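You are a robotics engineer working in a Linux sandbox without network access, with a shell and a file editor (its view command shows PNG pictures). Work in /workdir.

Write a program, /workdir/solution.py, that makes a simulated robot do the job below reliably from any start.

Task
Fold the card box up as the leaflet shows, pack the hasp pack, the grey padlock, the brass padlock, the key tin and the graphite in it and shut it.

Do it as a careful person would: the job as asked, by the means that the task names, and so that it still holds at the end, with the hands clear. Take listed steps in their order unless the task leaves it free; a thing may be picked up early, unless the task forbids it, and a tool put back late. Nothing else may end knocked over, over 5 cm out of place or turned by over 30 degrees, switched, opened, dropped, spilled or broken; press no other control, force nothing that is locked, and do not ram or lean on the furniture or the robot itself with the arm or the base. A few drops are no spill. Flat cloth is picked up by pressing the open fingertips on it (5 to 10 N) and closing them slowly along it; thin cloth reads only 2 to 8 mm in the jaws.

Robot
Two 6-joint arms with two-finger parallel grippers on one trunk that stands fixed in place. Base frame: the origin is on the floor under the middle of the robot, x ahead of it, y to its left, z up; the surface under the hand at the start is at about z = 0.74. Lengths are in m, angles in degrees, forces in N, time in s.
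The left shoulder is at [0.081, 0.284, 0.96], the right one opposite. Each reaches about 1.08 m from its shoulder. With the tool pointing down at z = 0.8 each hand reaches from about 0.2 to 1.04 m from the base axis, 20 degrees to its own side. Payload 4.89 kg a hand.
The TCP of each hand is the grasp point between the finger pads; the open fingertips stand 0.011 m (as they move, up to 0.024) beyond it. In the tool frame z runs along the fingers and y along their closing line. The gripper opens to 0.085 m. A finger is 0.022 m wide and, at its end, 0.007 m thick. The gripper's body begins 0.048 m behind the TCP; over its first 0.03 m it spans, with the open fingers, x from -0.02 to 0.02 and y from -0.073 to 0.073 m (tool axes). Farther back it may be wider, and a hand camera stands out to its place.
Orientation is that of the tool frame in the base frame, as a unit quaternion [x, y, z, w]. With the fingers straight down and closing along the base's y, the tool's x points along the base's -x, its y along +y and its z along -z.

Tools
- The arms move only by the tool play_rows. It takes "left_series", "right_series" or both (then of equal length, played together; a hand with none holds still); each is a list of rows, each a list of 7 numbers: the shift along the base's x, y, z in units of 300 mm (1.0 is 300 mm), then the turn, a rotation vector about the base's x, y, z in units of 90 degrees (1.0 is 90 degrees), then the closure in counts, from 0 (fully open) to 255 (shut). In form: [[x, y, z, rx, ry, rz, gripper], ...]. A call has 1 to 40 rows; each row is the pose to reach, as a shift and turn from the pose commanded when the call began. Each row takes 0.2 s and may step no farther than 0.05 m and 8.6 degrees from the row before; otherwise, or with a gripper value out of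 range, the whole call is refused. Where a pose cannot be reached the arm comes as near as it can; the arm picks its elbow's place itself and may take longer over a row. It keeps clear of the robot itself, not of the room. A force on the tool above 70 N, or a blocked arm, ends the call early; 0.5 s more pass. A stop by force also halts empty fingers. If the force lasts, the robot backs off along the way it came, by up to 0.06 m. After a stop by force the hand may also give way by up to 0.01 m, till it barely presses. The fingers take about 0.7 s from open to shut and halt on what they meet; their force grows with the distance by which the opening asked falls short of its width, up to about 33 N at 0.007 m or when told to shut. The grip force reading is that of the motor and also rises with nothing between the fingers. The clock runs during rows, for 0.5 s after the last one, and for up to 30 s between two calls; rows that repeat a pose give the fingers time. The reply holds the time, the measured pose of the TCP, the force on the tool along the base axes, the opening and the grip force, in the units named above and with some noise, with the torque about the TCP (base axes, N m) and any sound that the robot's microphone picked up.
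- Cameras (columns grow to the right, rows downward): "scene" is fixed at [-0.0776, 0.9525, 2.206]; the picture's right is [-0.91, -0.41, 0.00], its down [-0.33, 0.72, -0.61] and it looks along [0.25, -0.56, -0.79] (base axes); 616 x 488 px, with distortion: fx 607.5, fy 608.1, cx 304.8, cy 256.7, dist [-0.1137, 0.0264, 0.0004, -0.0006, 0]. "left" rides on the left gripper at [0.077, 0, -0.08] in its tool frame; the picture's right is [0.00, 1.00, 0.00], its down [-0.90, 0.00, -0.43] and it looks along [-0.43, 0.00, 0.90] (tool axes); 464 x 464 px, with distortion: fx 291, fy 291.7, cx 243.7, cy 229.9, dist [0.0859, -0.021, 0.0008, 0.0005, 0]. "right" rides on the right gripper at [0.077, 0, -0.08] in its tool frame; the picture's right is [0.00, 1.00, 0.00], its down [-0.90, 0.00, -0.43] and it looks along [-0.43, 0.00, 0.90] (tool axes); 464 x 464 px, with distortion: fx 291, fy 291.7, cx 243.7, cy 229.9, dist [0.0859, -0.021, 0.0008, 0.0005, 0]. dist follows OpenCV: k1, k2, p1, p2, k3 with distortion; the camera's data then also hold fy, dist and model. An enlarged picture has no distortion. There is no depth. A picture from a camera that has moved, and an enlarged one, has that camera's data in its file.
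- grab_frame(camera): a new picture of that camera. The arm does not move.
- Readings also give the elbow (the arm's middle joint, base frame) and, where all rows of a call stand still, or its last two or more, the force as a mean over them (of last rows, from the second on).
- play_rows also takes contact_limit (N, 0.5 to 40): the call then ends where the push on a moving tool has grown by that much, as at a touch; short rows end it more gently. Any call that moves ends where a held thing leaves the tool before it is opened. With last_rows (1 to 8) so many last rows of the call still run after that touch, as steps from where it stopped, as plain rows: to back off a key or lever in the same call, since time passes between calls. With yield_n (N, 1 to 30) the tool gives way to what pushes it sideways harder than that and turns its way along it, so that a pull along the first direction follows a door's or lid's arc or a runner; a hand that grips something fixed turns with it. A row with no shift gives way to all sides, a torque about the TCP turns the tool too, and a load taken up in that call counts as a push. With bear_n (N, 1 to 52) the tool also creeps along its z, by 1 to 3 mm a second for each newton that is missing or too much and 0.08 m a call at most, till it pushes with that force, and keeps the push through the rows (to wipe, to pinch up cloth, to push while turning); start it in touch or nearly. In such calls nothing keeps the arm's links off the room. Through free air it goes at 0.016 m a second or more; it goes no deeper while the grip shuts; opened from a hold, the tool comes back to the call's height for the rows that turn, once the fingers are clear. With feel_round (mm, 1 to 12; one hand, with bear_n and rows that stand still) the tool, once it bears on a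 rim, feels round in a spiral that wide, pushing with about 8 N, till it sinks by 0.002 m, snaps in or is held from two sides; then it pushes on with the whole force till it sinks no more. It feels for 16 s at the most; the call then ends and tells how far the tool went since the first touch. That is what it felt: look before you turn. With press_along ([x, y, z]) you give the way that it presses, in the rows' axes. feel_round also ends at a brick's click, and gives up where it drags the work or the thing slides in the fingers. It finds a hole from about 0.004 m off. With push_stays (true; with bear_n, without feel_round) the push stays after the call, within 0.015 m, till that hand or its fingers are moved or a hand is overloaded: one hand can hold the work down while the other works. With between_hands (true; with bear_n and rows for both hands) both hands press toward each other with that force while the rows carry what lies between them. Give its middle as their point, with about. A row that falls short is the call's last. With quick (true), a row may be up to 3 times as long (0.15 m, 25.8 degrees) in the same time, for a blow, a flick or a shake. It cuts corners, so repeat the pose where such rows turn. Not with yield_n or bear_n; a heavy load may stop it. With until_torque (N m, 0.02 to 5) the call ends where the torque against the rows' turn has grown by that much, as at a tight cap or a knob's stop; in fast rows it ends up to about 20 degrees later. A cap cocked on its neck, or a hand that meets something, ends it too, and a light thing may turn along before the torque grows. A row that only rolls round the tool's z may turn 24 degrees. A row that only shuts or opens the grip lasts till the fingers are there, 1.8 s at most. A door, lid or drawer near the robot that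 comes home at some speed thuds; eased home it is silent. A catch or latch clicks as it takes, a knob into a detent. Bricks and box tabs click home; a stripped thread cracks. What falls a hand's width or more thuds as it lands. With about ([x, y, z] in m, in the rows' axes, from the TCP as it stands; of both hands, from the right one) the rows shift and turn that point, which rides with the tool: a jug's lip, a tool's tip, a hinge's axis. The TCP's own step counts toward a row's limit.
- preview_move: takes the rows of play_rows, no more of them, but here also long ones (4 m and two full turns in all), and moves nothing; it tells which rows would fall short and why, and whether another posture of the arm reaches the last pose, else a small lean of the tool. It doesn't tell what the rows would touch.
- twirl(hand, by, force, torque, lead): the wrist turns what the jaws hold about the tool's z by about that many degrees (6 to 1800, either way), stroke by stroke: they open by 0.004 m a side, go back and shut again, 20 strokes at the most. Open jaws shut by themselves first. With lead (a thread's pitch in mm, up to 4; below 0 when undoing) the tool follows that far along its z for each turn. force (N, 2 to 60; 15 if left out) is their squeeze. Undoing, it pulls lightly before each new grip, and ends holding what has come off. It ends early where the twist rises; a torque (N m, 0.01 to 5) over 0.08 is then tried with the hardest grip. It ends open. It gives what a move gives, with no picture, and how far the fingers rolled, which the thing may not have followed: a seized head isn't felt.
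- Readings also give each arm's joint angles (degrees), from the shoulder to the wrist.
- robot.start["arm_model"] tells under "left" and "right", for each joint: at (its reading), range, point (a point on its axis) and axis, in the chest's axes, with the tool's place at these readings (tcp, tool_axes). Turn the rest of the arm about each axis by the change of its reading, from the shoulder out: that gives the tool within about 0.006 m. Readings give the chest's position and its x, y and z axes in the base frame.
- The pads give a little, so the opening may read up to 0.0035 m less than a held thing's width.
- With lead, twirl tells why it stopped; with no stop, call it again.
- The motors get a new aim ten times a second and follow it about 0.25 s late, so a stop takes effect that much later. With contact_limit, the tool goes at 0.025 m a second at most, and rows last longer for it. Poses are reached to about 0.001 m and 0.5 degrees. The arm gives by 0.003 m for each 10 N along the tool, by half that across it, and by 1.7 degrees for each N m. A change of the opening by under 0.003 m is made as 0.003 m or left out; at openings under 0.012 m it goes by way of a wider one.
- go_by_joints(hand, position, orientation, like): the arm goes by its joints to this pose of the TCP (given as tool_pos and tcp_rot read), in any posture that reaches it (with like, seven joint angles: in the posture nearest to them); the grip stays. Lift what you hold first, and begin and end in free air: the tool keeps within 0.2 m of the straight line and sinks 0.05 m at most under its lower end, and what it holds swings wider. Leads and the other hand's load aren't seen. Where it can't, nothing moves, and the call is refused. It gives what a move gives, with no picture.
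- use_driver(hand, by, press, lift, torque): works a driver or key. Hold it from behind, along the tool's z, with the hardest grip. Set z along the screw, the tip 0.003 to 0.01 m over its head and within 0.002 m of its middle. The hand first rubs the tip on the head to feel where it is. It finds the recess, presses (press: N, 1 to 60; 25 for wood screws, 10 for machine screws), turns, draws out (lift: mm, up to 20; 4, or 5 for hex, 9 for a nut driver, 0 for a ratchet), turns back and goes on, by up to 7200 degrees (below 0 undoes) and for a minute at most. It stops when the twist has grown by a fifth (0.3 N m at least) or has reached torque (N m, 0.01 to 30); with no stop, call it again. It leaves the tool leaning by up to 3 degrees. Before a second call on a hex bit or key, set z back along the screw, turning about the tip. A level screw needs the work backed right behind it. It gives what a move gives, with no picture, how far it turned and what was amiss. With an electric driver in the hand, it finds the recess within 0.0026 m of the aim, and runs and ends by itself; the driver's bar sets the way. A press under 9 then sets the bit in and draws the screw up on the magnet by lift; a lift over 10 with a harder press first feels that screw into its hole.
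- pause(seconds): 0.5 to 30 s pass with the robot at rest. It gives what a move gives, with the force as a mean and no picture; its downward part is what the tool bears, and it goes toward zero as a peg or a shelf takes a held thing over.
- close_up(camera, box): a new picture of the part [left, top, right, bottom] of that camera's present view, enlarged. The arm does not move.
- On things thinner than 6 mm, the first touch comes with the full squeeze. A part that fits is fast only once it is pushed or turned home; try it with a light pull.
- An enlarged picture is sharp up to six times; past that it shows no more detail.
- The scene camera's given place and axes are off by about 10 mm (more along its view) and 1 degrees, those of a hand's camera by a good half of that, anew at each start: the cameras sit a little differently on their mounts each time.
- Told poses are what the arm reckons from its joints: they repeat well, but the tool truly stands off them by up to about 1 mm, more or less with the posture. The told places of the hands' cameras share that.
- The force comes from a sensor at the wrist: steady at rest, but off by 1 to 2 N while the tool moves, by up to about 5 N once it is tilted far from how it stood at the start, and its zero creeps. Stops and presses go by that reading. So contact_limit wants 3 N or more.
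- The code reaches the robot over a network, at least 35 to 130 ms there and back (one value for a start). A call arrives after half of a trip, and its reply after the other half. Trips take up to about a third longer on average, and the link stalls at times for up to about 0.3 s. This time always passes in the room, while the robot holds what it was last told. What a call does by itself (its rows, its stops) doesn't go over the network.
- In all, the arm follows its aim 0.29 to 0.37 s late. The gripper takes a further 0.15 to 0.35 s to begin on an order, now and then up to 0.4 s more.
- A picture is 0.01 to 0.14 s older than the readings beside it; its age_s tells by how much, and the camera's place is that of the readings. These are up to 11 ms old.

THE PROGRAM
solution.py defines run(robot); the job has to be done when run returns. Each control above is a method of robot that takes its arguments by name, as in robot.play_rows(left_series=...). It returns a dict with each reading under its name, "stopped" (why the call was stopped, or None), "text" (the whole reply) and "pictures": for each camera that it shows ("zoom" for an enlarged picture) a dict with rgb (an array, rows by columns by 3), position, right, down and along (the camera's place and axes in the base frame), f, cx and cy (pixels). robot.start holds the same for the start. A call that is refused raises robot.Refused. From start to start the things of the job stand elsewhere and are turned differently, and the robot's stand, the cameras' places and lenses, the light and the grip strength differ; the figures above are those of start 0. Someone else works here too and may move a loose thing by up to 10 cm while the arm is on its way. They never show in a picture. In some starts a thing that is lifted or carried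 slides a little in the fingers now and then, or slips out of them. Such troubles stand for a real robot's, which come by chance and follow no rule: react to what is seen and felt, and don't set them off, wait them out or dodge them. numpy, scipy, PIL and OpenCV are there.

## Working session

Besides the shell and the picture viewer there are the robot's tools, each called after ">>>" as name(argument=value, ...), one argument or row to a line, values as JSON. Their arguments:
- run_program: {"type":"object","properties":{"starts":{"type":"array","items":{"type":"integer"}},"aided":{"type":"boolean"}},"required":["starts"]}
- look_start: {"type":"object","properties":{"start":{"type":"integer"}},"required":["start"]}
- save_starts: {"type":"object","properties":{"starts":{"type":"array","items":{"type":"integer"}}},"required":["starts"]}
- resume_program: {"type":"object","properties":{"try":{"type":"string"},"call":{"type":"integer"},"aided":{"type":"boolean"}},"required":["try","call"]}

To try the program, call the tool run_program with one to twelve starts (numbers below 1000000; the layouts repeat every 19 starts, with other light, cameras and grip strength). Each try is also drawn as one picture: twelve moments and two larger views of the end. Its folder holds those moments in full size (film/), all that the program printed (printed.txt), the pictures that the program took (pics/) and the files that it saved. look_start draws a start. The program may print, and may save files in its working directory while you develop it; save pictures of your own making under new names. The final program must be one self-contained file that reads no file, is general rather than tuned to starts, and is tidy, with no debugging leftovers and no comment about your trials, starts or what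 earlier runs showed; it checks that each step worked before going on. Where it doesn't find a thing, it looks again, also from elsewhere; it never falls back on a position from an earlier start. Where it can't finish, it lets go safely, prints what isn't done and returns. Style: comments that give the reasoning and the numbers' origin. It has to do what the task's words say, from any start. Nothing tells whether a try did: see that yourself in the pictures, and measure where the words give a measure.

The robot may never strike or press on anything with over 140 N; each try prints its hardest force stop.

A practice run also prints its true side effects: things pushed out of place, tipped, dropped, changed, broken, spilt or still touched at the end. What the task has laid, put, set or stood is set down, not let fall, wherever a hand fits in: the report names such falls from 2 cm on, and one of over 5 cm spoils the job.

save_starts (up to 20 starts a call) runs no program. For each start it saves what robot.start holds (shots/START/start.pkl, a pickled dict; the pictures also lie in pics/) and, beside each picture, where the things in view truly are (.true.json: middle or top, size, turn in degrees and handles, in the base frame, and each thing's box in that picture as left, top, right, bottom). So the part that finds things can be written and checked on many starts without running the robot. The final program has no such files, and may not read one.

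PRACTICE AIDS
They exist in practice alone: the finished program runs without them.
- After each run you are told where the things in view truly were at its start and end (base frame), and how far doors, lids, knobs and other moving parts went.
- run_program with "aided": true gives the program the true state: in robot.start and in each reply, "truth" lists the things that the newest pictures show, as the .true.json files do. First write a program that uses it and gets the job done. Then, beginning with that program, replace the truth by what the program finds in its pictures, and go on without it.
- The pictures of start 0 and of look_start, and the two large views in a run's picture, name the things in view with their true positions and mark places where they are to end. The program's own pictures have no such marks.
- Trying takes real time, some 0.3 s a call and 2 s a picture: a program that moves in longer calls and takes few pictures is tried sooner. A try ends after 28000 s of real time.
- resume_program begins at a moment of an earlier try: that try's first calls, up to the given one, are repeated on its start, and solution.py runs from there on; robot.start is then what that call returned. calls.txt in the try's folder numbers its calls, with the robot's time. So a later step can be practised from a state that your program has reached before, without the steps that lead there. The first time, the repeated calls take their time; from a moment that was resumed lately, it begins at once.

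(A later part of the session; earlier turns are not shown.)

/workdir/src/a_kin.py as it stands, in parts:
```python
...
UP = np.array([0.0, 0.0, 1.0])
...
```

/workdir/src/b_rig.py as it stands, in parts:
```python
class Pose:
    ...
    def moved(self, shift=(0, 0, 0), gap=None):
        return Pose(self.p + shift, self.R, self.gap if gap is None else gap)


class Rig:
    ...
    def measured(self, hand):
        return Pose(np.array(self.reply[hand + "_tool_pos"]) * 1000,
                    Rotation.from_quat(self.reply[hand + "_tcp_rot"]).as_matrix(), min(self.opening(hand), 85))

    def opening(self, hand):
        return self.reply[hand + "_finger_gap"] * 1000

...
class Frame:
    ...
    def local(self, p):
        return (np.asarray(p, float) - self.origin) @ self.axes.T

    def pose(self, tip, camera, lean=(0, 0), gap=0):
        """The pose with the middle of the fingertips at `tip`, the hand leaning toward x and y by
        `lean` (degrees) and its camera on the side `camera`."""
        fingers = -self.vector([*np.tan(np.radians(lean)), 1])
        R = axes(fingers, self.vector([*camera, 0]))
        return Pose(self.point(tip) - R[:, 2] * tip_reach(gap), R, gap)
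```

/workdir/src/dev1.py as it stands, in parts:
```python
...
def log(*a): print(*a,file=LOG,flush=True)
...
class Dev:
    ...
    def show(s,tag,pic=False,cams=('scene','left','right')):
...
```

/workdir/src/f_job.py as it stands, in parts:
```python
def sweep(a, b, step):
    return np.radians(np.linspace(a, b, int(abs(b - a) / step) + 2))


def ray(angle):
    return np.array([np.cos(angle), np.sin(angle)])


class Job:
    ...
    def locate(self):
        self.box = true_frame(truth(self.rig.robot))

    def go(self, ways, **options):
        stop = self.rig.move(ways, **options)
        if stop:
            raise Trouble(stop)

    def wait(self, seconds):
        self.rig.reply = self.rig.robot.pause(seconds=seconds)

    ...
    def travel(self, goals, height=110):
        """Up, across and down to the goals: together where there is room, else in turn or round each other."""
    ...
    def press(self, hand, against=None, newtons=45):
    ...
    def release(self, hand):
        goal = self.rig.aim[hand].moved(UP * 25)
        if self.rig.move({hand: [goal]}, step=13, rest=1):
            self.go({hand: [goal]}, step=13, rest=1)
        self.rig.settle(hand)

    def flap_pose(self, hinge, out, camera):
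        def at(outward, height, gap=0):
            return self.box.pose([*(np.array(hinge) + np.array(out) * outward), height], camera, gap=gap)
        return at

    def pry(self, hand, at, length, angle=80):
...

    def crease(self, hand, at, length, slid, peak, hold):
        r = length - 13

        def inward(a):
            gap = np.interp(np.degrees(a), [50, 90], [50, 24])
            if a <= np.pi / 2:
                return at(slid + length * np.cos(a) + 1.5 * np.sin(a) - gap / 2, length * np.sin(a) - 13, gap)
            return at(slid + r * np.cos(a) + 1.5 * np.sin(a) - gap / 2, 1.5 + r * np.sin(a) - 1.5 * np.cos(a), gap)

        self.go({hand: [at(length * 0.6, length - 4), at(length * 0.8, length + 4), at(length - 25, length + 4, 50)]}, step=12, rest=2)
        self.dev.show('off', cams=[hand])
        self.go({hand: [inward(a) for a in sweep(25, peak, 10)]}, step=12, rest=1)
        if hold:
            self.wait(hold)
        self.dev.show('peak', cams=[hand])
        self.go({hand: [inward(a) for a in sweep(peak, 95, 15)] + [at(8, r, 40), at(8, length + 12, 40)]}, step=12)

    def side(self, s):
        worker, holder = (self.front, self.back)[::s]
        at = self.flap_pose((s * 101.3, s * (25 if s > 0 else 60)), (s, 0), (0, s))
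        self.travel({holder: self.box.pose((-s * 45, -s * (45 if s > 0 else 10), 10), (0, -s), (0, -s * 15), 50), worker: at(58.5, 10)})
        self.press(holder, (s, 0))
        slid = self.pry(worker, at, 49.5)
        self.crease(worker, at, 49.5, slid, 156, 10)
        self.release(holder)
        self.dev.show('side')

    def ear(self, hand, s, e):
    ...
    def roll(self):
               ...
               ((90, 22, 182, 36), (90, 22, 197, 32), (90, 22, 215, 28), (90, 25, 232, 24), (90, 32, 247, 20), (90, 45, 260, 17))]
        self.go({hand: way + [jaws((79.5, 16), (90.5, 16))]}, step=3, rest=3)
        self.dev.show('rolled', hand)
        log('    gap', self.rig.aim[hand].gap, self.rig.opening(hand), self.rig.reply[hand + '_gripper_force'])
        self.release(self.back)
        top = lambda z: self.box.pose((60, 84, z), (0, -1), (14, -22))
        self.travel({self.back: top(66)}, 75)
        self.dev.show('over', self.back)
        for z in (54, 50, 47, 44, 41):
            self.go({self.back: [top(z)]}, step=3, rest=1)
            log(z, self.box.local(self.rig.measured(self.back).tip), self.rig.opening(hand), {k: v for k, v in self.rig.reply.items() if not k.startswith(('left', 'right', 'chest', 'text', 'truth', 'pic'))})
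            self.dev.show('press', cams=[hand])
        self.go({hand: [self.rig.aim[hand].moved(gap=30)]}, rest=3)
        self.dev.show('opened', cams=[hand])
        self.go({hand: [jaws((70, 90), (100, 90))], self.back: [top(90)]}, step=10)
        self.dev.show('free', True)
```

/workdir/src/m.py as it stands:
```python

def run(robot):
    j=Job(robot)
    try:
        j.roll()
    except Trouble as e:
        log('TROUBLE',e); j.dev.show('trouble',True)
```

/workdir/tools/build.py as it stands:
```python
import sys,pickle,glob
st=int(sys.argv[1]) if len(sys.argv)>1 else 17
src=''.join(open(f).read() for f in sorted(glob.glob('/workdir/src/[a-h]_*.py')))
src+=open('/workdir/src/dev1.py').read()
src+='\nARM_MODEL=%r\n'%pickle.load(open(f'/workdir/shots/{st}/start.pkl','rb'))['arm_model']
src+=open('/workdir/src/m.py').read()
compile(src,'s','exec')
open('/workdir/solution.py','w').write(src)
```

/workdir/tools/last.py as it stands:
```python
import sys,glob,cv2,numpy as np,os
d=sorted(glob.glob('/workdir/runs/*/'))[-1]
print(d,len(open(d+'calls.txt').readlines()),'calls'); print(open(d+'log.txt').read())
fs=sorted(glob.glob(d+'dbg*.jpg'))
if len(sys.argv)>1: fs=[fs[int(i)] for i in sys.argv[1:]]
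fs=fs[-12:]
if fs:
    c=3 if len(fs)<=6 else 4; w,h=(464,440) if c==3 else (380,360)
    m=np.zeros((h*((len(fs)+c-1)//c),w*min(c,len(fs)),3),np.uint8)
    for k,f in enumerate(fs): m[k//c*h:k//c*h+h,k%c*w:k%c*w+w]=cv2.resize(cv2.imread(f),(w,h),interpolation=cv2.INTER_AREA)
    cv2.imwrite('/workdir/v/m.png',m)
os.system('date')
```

```bash
cd /workdir; python3 tools/last.py
```

```text
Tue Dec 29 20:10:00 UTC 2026
/workdir/runs/024_start17/ 121 calls
[127s] up FL [0.7 1.6 3.9] FR [-2.4 -3.1 43.9] at[0.4 0.1 1. ] tilt0 iw=64 wt=20 rfe=87 fw=73 rs=85 lbe=-10 ls=84 lfe=87 
[130s] open FL [-0.4 -0.1  3.2] FR [-2.3 -3.5 43.9] at[0.4 0.1 1. ] tilt0 wt=18 rfe=88 iw=59 fw=78 lfe=88 rbe=-13 
[137s] rolled FL [-2.4 -0.2 23.5] FR [-2.1 -2.9 43.4] at[0.4 0.1 1. ] tilt0 rfe=90 wt=51 iw=122 fw=90 rs=87 lfe=90 ls=87 
    gap 11.0 12.8 8.3
   !! room 7
[141s] over FL [0.4 0.1 6.6] FR [-0.2  0.3  0.5] at[0.4 0.1 1. ] tilt0 wt=53 iw=121 
   !! room 6
54 [59.8 83.9 55.2] 12.0 {'stopped': None, 'clock': 143.5}
[144s] press FL [0.9 1.  6.3] FR [-0.6  0.3  3.3] at[0.4 0.1 1. ] tilt0  
   !! room 5
50 [59.9 84.  54.8] 11.5 {'stopped': None, 'clock': 144.9}
[145s] press FL [1.4 1.2 5.3] FR [-2.7 -1.  12.7] at[0.4 0.1 2. ] tilt0 wt=55 iw=120 
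   !! room 6
47 [59.9 83.9 54.3] 11.5 {'stopped': None, 'clock': 146.7}
[147s] press FL [1.3 1.2 3.4] FR [-4.4 -1.7 19. ] at[ 0.6 -0.8  2. ] tilt0 wt=60 iw=116 
   !! room 6
44 [60.1 83.6 53.1] 11.1 {'stopped': None, 'clock': 147.9}
[148s] press FL [2. 1. 2.] FR [-6.6 -2.9 24.7] at[ 0.6 -0.8  2. ] tilt0 wt=70 iw=107 fw=90 ls=88 rs=88 
   !! room 7
41 [60.2 83.6 53.1] 11.1 {'stopped': None, 'clock': 149.1}
[149s] press FL [2.8 1.2 1.8] FR [-8.2 -2.3 32.6] at[ 0.6 -0.8  2. ] tilt0  
   !! room 7
[151s] opened FL [1.  0.2 1.3] FR [-8.  -2.3 32.3] at[ 0.6 -0.8  2. ] tilt0  
   !! room 7
[154s] free FL [ 0.2 -0.3  0.1] FR [ 0.3 -0.   0.2] at[-0.4 -1.1  2. ] tilt0 iw=72 lfe=84 wt=39 rfe=85 fw=52 ls=86 rs=87 
```

View /workdir/v/m.png

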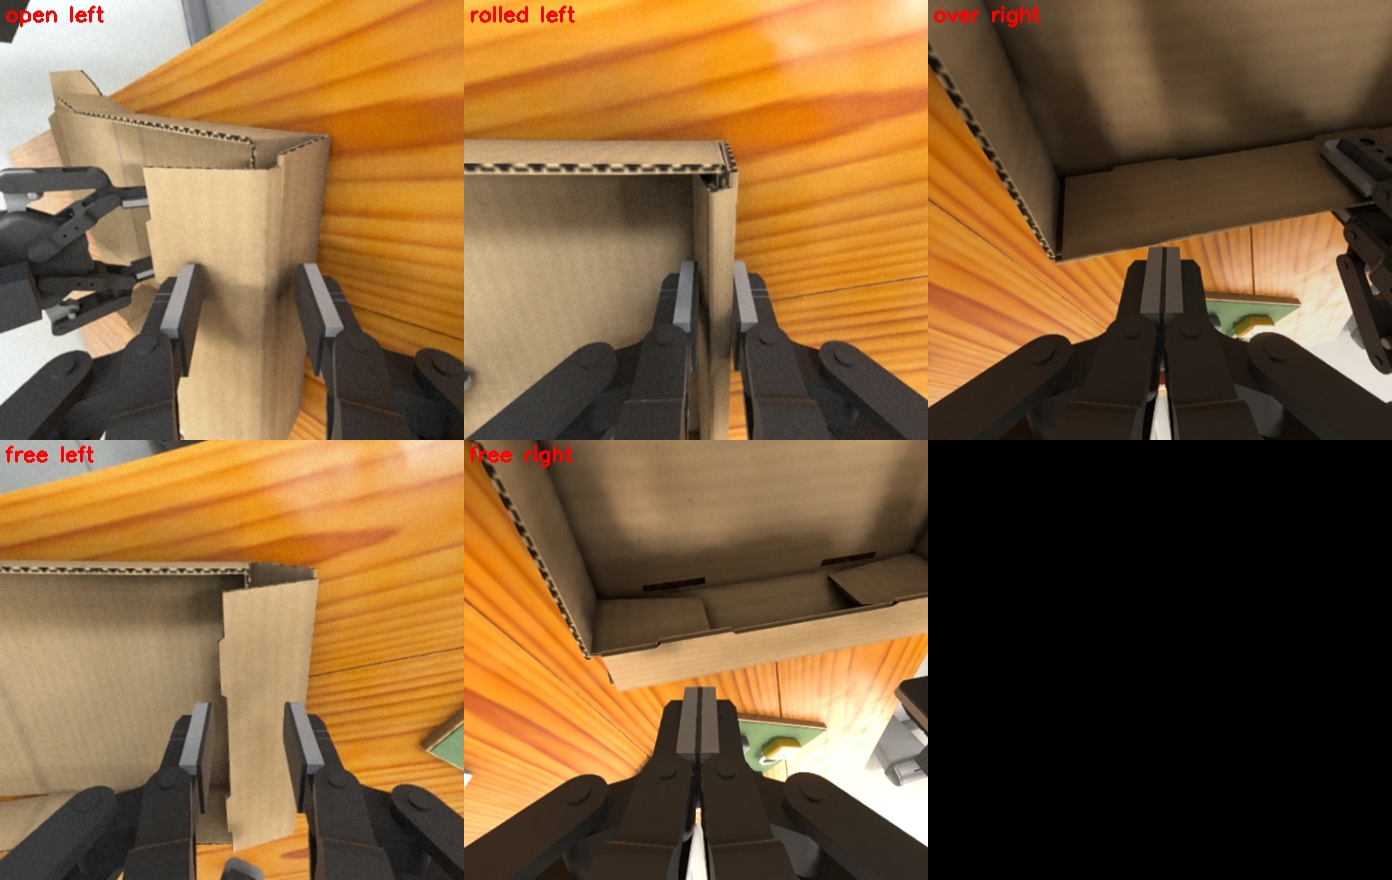

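```bash
cd /workdir; python3 - <<'E'
s=open('/workdir/src/f_job.py').read()
a=s.index("        for z in (54, 50, 47, 44, 41):"); b=s.index("        self.go({hand: [self.rig.aim[hand].moved(gap=30)]}, rest=3)\n        self.dev.show('opened'")
s=s[:a]+'''        for z, gap in ((46, 11), (46, 0), (42, 0), (38, 0), (38, 11), (38, 0)):
            if gap != self.rig.aim[hand].gap:
                self.go({hand: [self.rig.aim[hand].moved(gap=gap)]}, rest=2)
            else:
                self.go({self.back: [top(z)]}, step=3, rest=1)
            log(z, gap, self.box.local(self.rig.measured(self.back).tip), self.rig.opening(hand), {k: v for k, v in self.rig.reply.items() if not k.startswith(('left', 'right', 'chest', 'text', 'truth', 'pic'))})
            self.dev.show('press', cams=[hand])
'''+s[b:]
open('/workdir/src/f_job.py','w').write(s)
E
python3 tools/build.py 17
```

```text
(no output)
```

>>> resume_program(
  try="022_start17",
  call=81,
  aided=true,
)

```text
start 17: the program ran to its end; ended at 158 s after 43 calls; force stops 0; side effects: none; picture: runs/025_start17/film.png
truly, at the start (base frame, m): card box middle [0.435, -0.168, 0.741], turned 166.0 degrees; hasp pack middle [0.537, 0.242, 0.76], turned -45.0 degrees; card box inside top [0.434, -0.17, 0.743], turned 166.0 degrees; grey padlock middle [0.533, 0.126, 0.76], turned -45.0 degrees; brass padlock middle [0.469, 0.186, 0.759], turned -45.0 degrees; key tin middle [0.634, 0.193, 0.76], turned -45.0 degrees; graphite middle [0.592, 0.286, 0.76], turned -45.0 degrees; box leaflet middle [0.832, -0.185, 0.873], turned -89.0 degrees; card box left front ear middle [0.585, -0.088, 0.741], turned to -0.0 degrees (shut 90.0, open 0.0); card box left side middle [0.557, -0.199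, 0.741], turned to 0.0 degrees (shut 90.0, open 0.0); card box left back ear middle [0.529, -0.309, 0.741], turned to 0.0 degrees (shut 90.0, open 0.0); shed set board middle [0.556, 0.207, 0.745], turned -45.0 degrees; card box front wall middle [0.463, -0.058, 0.741], turned to -0.0 degrees (shut 90.0, open 0.0); card box wall top middle [0.469, -0.031, 0.741], turned to -0.0 degrees (shut 90.0, open 0.0); card box inner wall middle [0.476, -0.004, 0.741], turned to -0.0 degrees (shut 90.0, open 0.0); card box back wall middle [0.407, -0.279, 0.741], turned to -0.0 degrees (shut 90.0, open 0.0)
truly, at the end (base frame, m): card box middle [0.437, -0.166, 0.742], turned 167.0 degrees; hasp pack middle [0.537, 0.242, 0.76], turned -45.0 degrees; card box inside top [0.436, -0.168, 0.743], turned 167.0 degrees; grey padlock middle [0.533, 0.126, 0.76], turned -45.0 degrees; brass padlock middle [0.469, 0.186, 0.759], turned -45.0 degrees; key tin middle [0.634, 0.193, 0.76], turned -45.0 degrees; graphite middle [0.592, 0.286, 0.76], turned -45.0 degrees; card box wall top middle [0.456, -0.083, 0.79], turned to 93.5 degrees (shut 90.0, open 0.0); card box left front ear middle [0.526, -0.099, 0.766], turned to 89.6 degrees (shut 90.0, open 0.0); card box right front ear middle [0.385, -0.067, 0.766], turned to 89.6 degrees (shut 90.0, open 0.0); card box front wall middle [0.456, -0.079, 0.766], turned to 89.4 degrees (shut 90.0, open 0.0); card box inner wall middle [0.455, -0.086, 0.766], turned to 85.7 degrees (shut 90.0, open 0.0); card box left side middle [0.536, -0.189, 0.766], turned to 89.8 degrees (shut 90.0, open 0.0); card box right side middle [0.338, -0.144, 0.766], turned to 89.8 degrees (shut 90.0, open 0.0); card box left back ear middle [0.516, -0.3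, 0.766], turned to -10.2 degrees (shut 90.0, open 0.0); card box right back ear middle [0.307, -0.252, 0.766], turned to -13.1 degrees (shut 90.0, open 0.0)
truly, parts that move: card box left front ear turns from 90 (shut) to 0 (open) degrees: -0 at the start, -0 to 89.9 on the way, 89.6 at the end; card box left side turns from 90 (shut) to 0 (open) degrees: 0 at the start, 0 to 89.8 on the way, 89.8 at the end; card box left back ear turns from 90 (shut) to 0 (open) degrees: 0 at the start, -10.2 to 0 on the way, -10.2 at the end; card box front wall turns from 90 (shut) to 0 (open) degrees: -0 at the start, -0 to 90.5 on the way, 89.4 at the end; card box wall top turns from 90 (shut) to 0 (open) degrees: -0 at the start, -0 to 94.6 on the way, 93.5 at the end; card box inner wall turns from 90 (shut) to 0 (open) degrees: -0 at the start, -0 to 122.5 on the way, 85.7 at the end; card box back wall turns from 90 (shut) to 0 (open) degrees: -0 at the start, -0.2 to -0 on the way, -0.1 at the end; card box right side turns from 90 (shut) to 0 (open) degrees: 86.7 at the start, 84.8 to 89.8 on the way, 89.8 at the end
```

```bash
cd /workdir; python3 tools/last.py 3 4
```

```text
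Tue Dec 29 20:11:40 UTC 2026
/workdir/runs/025_start17/ 124 calls
[127s] up FL [-1.2  1.5  3.4] FR [-2.5 -3.2 44.2] at[0.4 0.1 1. ] tilt0 iw=65 wt=20 rfe=87 fw=74 rs=85 lbe=-10 ls=84 lfe=87 
[130s] open FL [-1.1  0.   3.2] FR [-2.3 -3.4 43.9] at[0.4 0.1 1. ] tilt0 wt=18 rfe=88 iw=59 fw=79 lfe=88 rbe=-13 
[138s] rolled FL [-2.2  0.4 11.8] FR [-2.  -2.9 43.5] at[0.4 0.1 1. ] tilt0 rfe=90 wt=49 iw=122 fw=90 rs=87 lfe=90 ls=87 
    gap 11.0 13.2 8.3
   !! room 7
[142s] over FL [-1.7  1.   7.2] FR [-0.1 -0.   0. ] at[0.4 0.1 1. ] tilt0 wt=52 iw=121 
   !! room 6
46 11 [60.5 84.  54.5] 11.5 {'stopped': None, 'clock': 144.7}
[145s] press FL [1.1 2.2 3.1] FR [-6.  -2.8 22.4] at[0.4 0.1 2. ] tilt0 wt=62 iw=114 ls=88 rs=88 
   !! room 7
46 0 [60.8 83.5 54. ] 9.2 {'stopped': None, 'clock': 146.5}
[146s] press FL [1.9 2.7 2.6] FR [-5.6 -3.6 21.7] at[ 0.6 -0.8  2. ] tilt0 wt=66 
   !! room 7
42 0 [60.6 83.7 53.6] 9.2 {'stopped': None, 'clock': 147.9}
[148s] press FL [2.9 2.5 1.9] FR [-8.2 -2.6 31.7] at[ 0.6 -0.8  2. ] tilt0  
   !! room 7
38 0 [60.7 83.8 53.4] 9.2 {'stopped': None, 'clock': 149.3}
[149s] press FL [3.7 2.2 1.6] FR [-10.6  -3.2  42.4] at[ 0.6 -0.8  2. ] tilt0  
   !! room 9
38 11 [60.8 83.4 51. ] 11.1 {'stopped': None, 'clock': 151.1, 'heard': 'click, click'}
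[151s] press FL [ 1.6 -0.2  0.2] FR [-9.2 -3.6 38.1] at[ 0.6 -0.8  2. ] tilt0 wt=92 iw=89 fw=90 ls=89 rs=89  heard: click, click
   !! room 9
38 0 [60.9 83.3 51. ] 9.700000000000001 {'stopped': None, 'clock': 152.9}
[153s] press FL [0.1 1.  0.7] FR [-8.2 -3.9 35.7] at[ 1.6 -0.6  2. ] tilt0  
   !! room 9
[155s] opened FL [ 0.4 -0.3  0.2] FR [-7.8 -4.  35.1] at[ 1.6 -0.6  2. ] tilt0 wt=95 iw=86 
   !! room 8
[157s] free FL [ 0.  -0.1  0. ] FR [-0.   0.6 -0.4] at[1.3 0.4 2. ] tilt0 wt=94 
```

View /workdir/v/m.png

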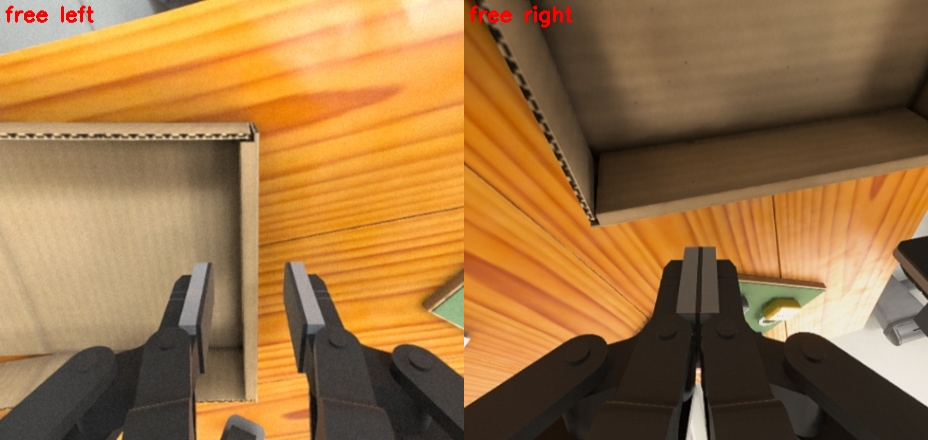

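```bash
cd /workdir
python3 - <<'E'
s=open('/workdir/src/f_job.py').read()
a=s.index('    def crease('); b=s.index('    def side(')
s=s[:a]+'''    def crease(self, hand, at, length, slid, peak, hold):
        def pushing(a):
            if a < np.pi / 2:
                return at(*(length * ray(a) + (slid + 13.5, -15)))
            normal = ray(a - np.pi / 2)
            corner = min([(-5.7, 0), (-12.7, 6.5)], key=lambda c: normal @ c)
            return at(*((slid, 1.5) + (length - 11) * ray(a) + 1.5 * normal - corner))

        self.go({hand: [at(length * 0.6, length - 4), at(length + 10, length - 8), at(length + 16, 6)]}, step=12)
        self.dev.show('off', cams=[hand])
        self.go({hand: [pushing(a) for a in sweep(30, peak, 10)]}, step=12, rest=1)
        if hold:
            self.wait(hold)
        self.dev.show('peak', cams=[hand])
        self.go({hand: [pushing(a) for a in sweep(peak, 75, 15)] + [at(length * 0.5 + 18, length + 12)]}, step=12)

'''+s[b:]
s+='''
    def back_ears(self):
        self.locate()
        self.travel({self.front: self.box.pose((0, 35, 10), (0, 1), (0, 12), 60),
                     self.back: self.box.pose((0, -140, 110), (0, -1))})
        self.press(self.front)
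        for s in (1, -1):
            self.ear(self.back, s, -1)
        self.release(self.front)

    def lid_flaps(self):
        hand = self.back
        self.locate()
        self.travel({self.front: self.box.pose((0, -175, 10), (0, 1), (0, 20), 60),
                     hand: self.box.pose((0, -290, 110), (0, -1))})
        for s in (1, -1):
            self.press(self.front, (s, 0))
            self.locate()
            at = self.flap_pose((s * 97.5, -262), (s, 0), (0, -1))
            self.travel({hand: at(50, 10)}, 70)
            self.crease(hand, at, 41, self.pry(hand, at, 41), 164, 10)
            self.dev.show('wing', hand)
        self.press(self.front, (0, -1))
        self.locate()
        at = self.flap_pose((0, -307), (0, -1), (-1, 0))
        self.travel({hand: at(50, 10)}, 70)
        self.crease(hand, at, 41, self.pry(hand, at, 41), 100, 0)
        self.dev.show('tuck', hand)
        self.release(self.front)

    def back_wall(self):
        hand = self.back
        self.locate()
        at = self.flap_pose((0, -89), (0, -1), (-1, 0))
        self.travel({self.front: self.box.pose((0, 25, 10), (0, 1), (0, 15), 60), hand: at(232, 50, 60)})
        self.press(self.front)

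        def held(wall, lid, gap=0):
            wall, total = np.radians([wall, wall + lid])
            return at(*(49.4 * ray(wall) + 168.6 * ray(total) + (0, 1.5 + 18)), gap)

        self.go({hand: [at(232, 19.5, 60), held(0, 0, 26)]}, step=8, rest=2)
        self.go({hand: [held(0, 0)]}, rest=1)
        self.dev.show('pinched', hand)
        self.go({hand: [held(*a) for a in ((0, 4), (3, 10), (10, 15), (20, 18))] + [held(a, 20) for a in range(30, 91, 10)]}, step=20, rest=1)
        self.dev.show('raised', True)
        self.wait(8)
        self.go({hand: [held(a, 20) for a in range(80, 39, -10)] + [held(42, 10)]}, step=20)
        self.dev.show('lowered')
        self.go({hand: [held(42, 10, 70)]}, rest=2)
        self.go({hand: [held(42, 10, 70).moved(UP * 60)]})
        self.release(self.front)
        self.dev.show('free', ['scene', 'left'])
'''
open('/workdir/src/f_job.py','w').write(s)
E
cat > src/m.py <<'E'

def run(robot):
    j=Job(robot)
    try:
        j.back_ears(); j.lid_flaps(); j.back_wall()
    except Trouble as e:
        log('TROUBLE',e); j.dev.show('trouble',True)
E
python3 tools/build.py 17; tail -8 runs/025_start17/calls.txt
```

```text
117 154.9 s play_rows
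118 155.0 s grab_frame
119 157.4 s play_rows
120 157.5 s grab_frame
121 157.6 s grab_frame
122 157.7 s grab_frame
123 157.8 s grab_frame
124 157.9 s grab_frame
```

>>> resume_program(
  try="025_start17",
  call=119,
  aided=true,
)

```text
start 17: the program ran to its end; ended at 181 s after 25 calls; force stops 0; side effects: kit box is still touched; picture: runs/026_start17/film.png
truly, at the start (base frame, m): card box middle [0.435, -0.168, 0.741], turned 166.0 degrees; hasp pack middle [0.537, 0.242, 0.76], turned -45.0 degrees; card box inside top [0.434, -0.17, 0.743], turned 166.0 degrees; grey padlock middle [0.533, 0.126, 0.76], turned -45.0 degrees; brass padlock middle [0.469, 0.186, 0.759], turned -45.0 degrees; key tin middle [0.634, 0.193, 0.76], turned -45.0 degrees; graphite middle [0.592, 0.286, 0.76], turned -45.0 degrees; box leaflet middle [0.832, -0.185, 0.873], turned -89.0 degrees; card box left front ear middle [0.585, -0.088, 0.741], turned to -0.0 degrees (shut 90.0, open 0.0); card box left side middle [0.557, -0.199, 0.741], turned to 0.0 degrees (shut 90.0, open 0.0); card box left back ear middle [0.529, -0.309, 0.741], turned to 0.0 degrees (shut 90.0, open 0.0); shed set board middle [0.556, 0.207, 0.745], turned -45.0 degrees; card box front wall middle [0.463, -0.058, 0.741], turned to -0.0 degrees (shut 90.0, open 0.0); card box wall top middle [0.469, -0.031, 0.741], turned to -0.0 degrees (shut 90.0, open 0.0); card box inner wall middle [0.476, -0.004, 0.741], turned to -0.0 degrees (shut 90.0, open 0.0); card box back wall middle [0.407, -0.279, 0.741], turned to -0.0 degrees (shut 90.0, open 0.0)
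truly, at the end (base frame, m): card box middle [0.437, -0.167, 0.741], turned 167.0 degrees; hasp pack middle [0.537, 0.242, 0.76], turned -45.0 degrees; card box inside top [0.436, -0.168, 0.743], turned 167.0 degrees; grey padlock middle [0.533, 0.126, 0.76], turned -45.0 degrees; brass padlock middle [0.469, 0.186, 0.759], turned -45.0 degrees; key tin middle [0.634, 0.193, 0.76], turned -45.0 degrees; graphite middle [0.592, 0.286, 0.76], turned -45.0 degrees; card box inner wall middle [0.455, -0.086, 0.766], turned to 85.7 degrees (shut 90.0, open 0.0); card box front wall middle [0.456, -0.079, 0.766], turned to 89.4 degrees (shut 90.0, open 0.0); card box wall top middle [0.456, -0.083, 0.79], turned to 93.5 degrees (shut 90.0, open 0.0); card box left back ear middle [0.49, -0.269, 0.766], turned to 84.8 degrees (shut 90.0, open 0.0); card box left front ear middle [0.526, -0.099, 0.766], turned to 89.6 degrees (shut 90.0, open 0.0); card box right side middle [0.338, -0.144, 0.766], turned to 89.8 degrees (shut 90.0, open 0.0); card box left side middle [0.536, -0.189, 0.766], turned to 89.8 degrees (shut 90.0, open 0.0); card box back wall middle [0.412, -0.278, 0.742], turned to 0.0 degrees (shut 90.0, open 0.0); card box left lid wing middle [0.5, -0.412, 0.742], turned to 0.0 degrees (shut 90.0, open 0.0)
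truly, parts that move: card box left front ear turns from 90 (shut) to 0 (open) degrees: -0 at the start, -0 to 89.9 on the way, 89.6 at the end; card box left side turns from 90 (shut) to 0 (open) degrees: 0 at the start, 0 to 89.8 on the way, 89.8 at the end; card box left back ear turns from 90 (shut) to 0 (open) degrees: 0 at the start, -10.2 to 155.8 on the way, 84.8 at the end; card box front wall turns from 90 (shut) to 0 (open) degrees: -0 at the start, -0 to 90.5 on the way, 89.4 at the end; card box wall top turns from 90 (shut) to 0 (open) degrees: -0 at the start, -0 to 94.6 on the way, 93.5 at the end; card box inner wall turns from 90 (shut) to 0 (open) degrees: -0 at the start, -0 to 122.5 on the way, 85.7 at the end; card box back wall turns from 90 (shut) to 0 (open) degrees: -0 at the start, -0.2 to -0 on the way, 0 at the end; card box right side turns from 90 (shut) to 0 (open) degrees: 86.7 at the start, 84.8 to 89.8 on the way, 89.8 at the end
```

```bash
cd /workdir; python3 tools/last.py
```

```text
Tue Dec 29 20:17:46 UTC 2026
/workdir/runs/026_start17/ 144 calls
   hold [-4.4  1.9  0. ] [-4.6  1.3 44.2]
[176s] ear peak FL [-4.4  3.2 44.9] FR [ 0.2 -0.2 -0.6] at[ 0.3 -0.5  1. ] tilt0 lbe=156 iw=86 ls=90 fw=89 wt=94 lfe=90 rfe=90 rs=90 
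[179s] ear FL [-4.3  3.1 45. ] FR [ 0.6  0.9 -0.8] at[ 0.3 -0.5  1. ] tilt0 lbe=85 
TROUBLE no free way was found for the arms
[179s] trouble FL [-4.3  3.1 45. ] FR [ 0.6  0.9 -0.8] at[ 0.3 -0.5  1. ] tilt0  
```

```bash
cd /workdir && ls -la . src tools && wc -l src/*.py
```

```text
.:
total 72
drwxr-xr-x  9 agent agent  4096 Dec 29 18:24 .
drwxr-xr-x 22 root  root   4096 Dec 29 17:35 ..
drwxr-xr-x  2 agent agent  4096 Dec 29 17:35 pics
drwxr-xr-x 27 agent agent  4096 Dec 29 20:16 runs
drwxr-xr-x 21 agent agent  4096 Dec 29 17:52 shots
-rw-r--r--  1 agent agent 28261 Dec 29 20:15 solution.py
drwxr-xr-x  2 agent agent  4096 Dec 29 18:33 src
drwxr-xr-x  3 agent agent  4096 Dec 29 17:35 start0
drwxr-xr-x  2 agent agent  4096 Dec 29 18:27 tools
drwxr-xr-x  2 agent agent  4096 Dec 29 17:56 v

src:
total 60
drwxr-xr-x 2 agent agent  4096 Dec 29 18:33 .
drwxr-xr-x 9 agent agent  4096 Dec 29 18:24 ..
-rw-r--r-- 1 agent agent  4353 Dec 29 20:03 a_kin.py
-rw-r--r-- 1 agent agent  7359 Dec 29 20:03 b_rig.py
-rw-r--r-- 1 agent agent  1350 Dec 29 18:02 dev0.py
-rw-r--r-- 1 agent agent  2846 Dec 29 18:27 dev1.py
-rw-r--r-- 1 agent agent  1481 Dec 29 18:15 e1.py
-rw-r--r-- 1 agent agent   972 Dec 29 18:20 e2.py
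-rw-r--r-- 1 agent agent 12088 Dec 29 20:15 f_job.py
-rw-r--r-- 1 agent agent  2253 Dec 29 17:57 lib0.py
-rw-r--r-- 1 agent agent   173 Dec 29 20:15 m.py

tools:
total 24
drwxr-xr-x 2 agent agent 4096 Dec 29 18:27 .
drwxr-xr-x 9 agent agent 4096 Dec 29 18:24 ..
-rw-r--r-- 1 agent agent  393 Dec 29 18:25 build.py
-rw-r--r-- 1 agent agent  956 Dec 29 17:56 cam.py
-rw-r--r-- 1 agent agent  690 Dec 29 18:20 grip.py
-rw-r--r-- 1 agent agent  592 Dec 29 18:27 last.py
  109 src/a_kin.py
  159 src/b_rig.py
   24 src/dev0.py
   46 src/dev1.py
   30 src/e1.py
   13 src/e2.py
  263 src/f_job.py
   46 src/lib0.py
    7 src/m.py
  697 total
```

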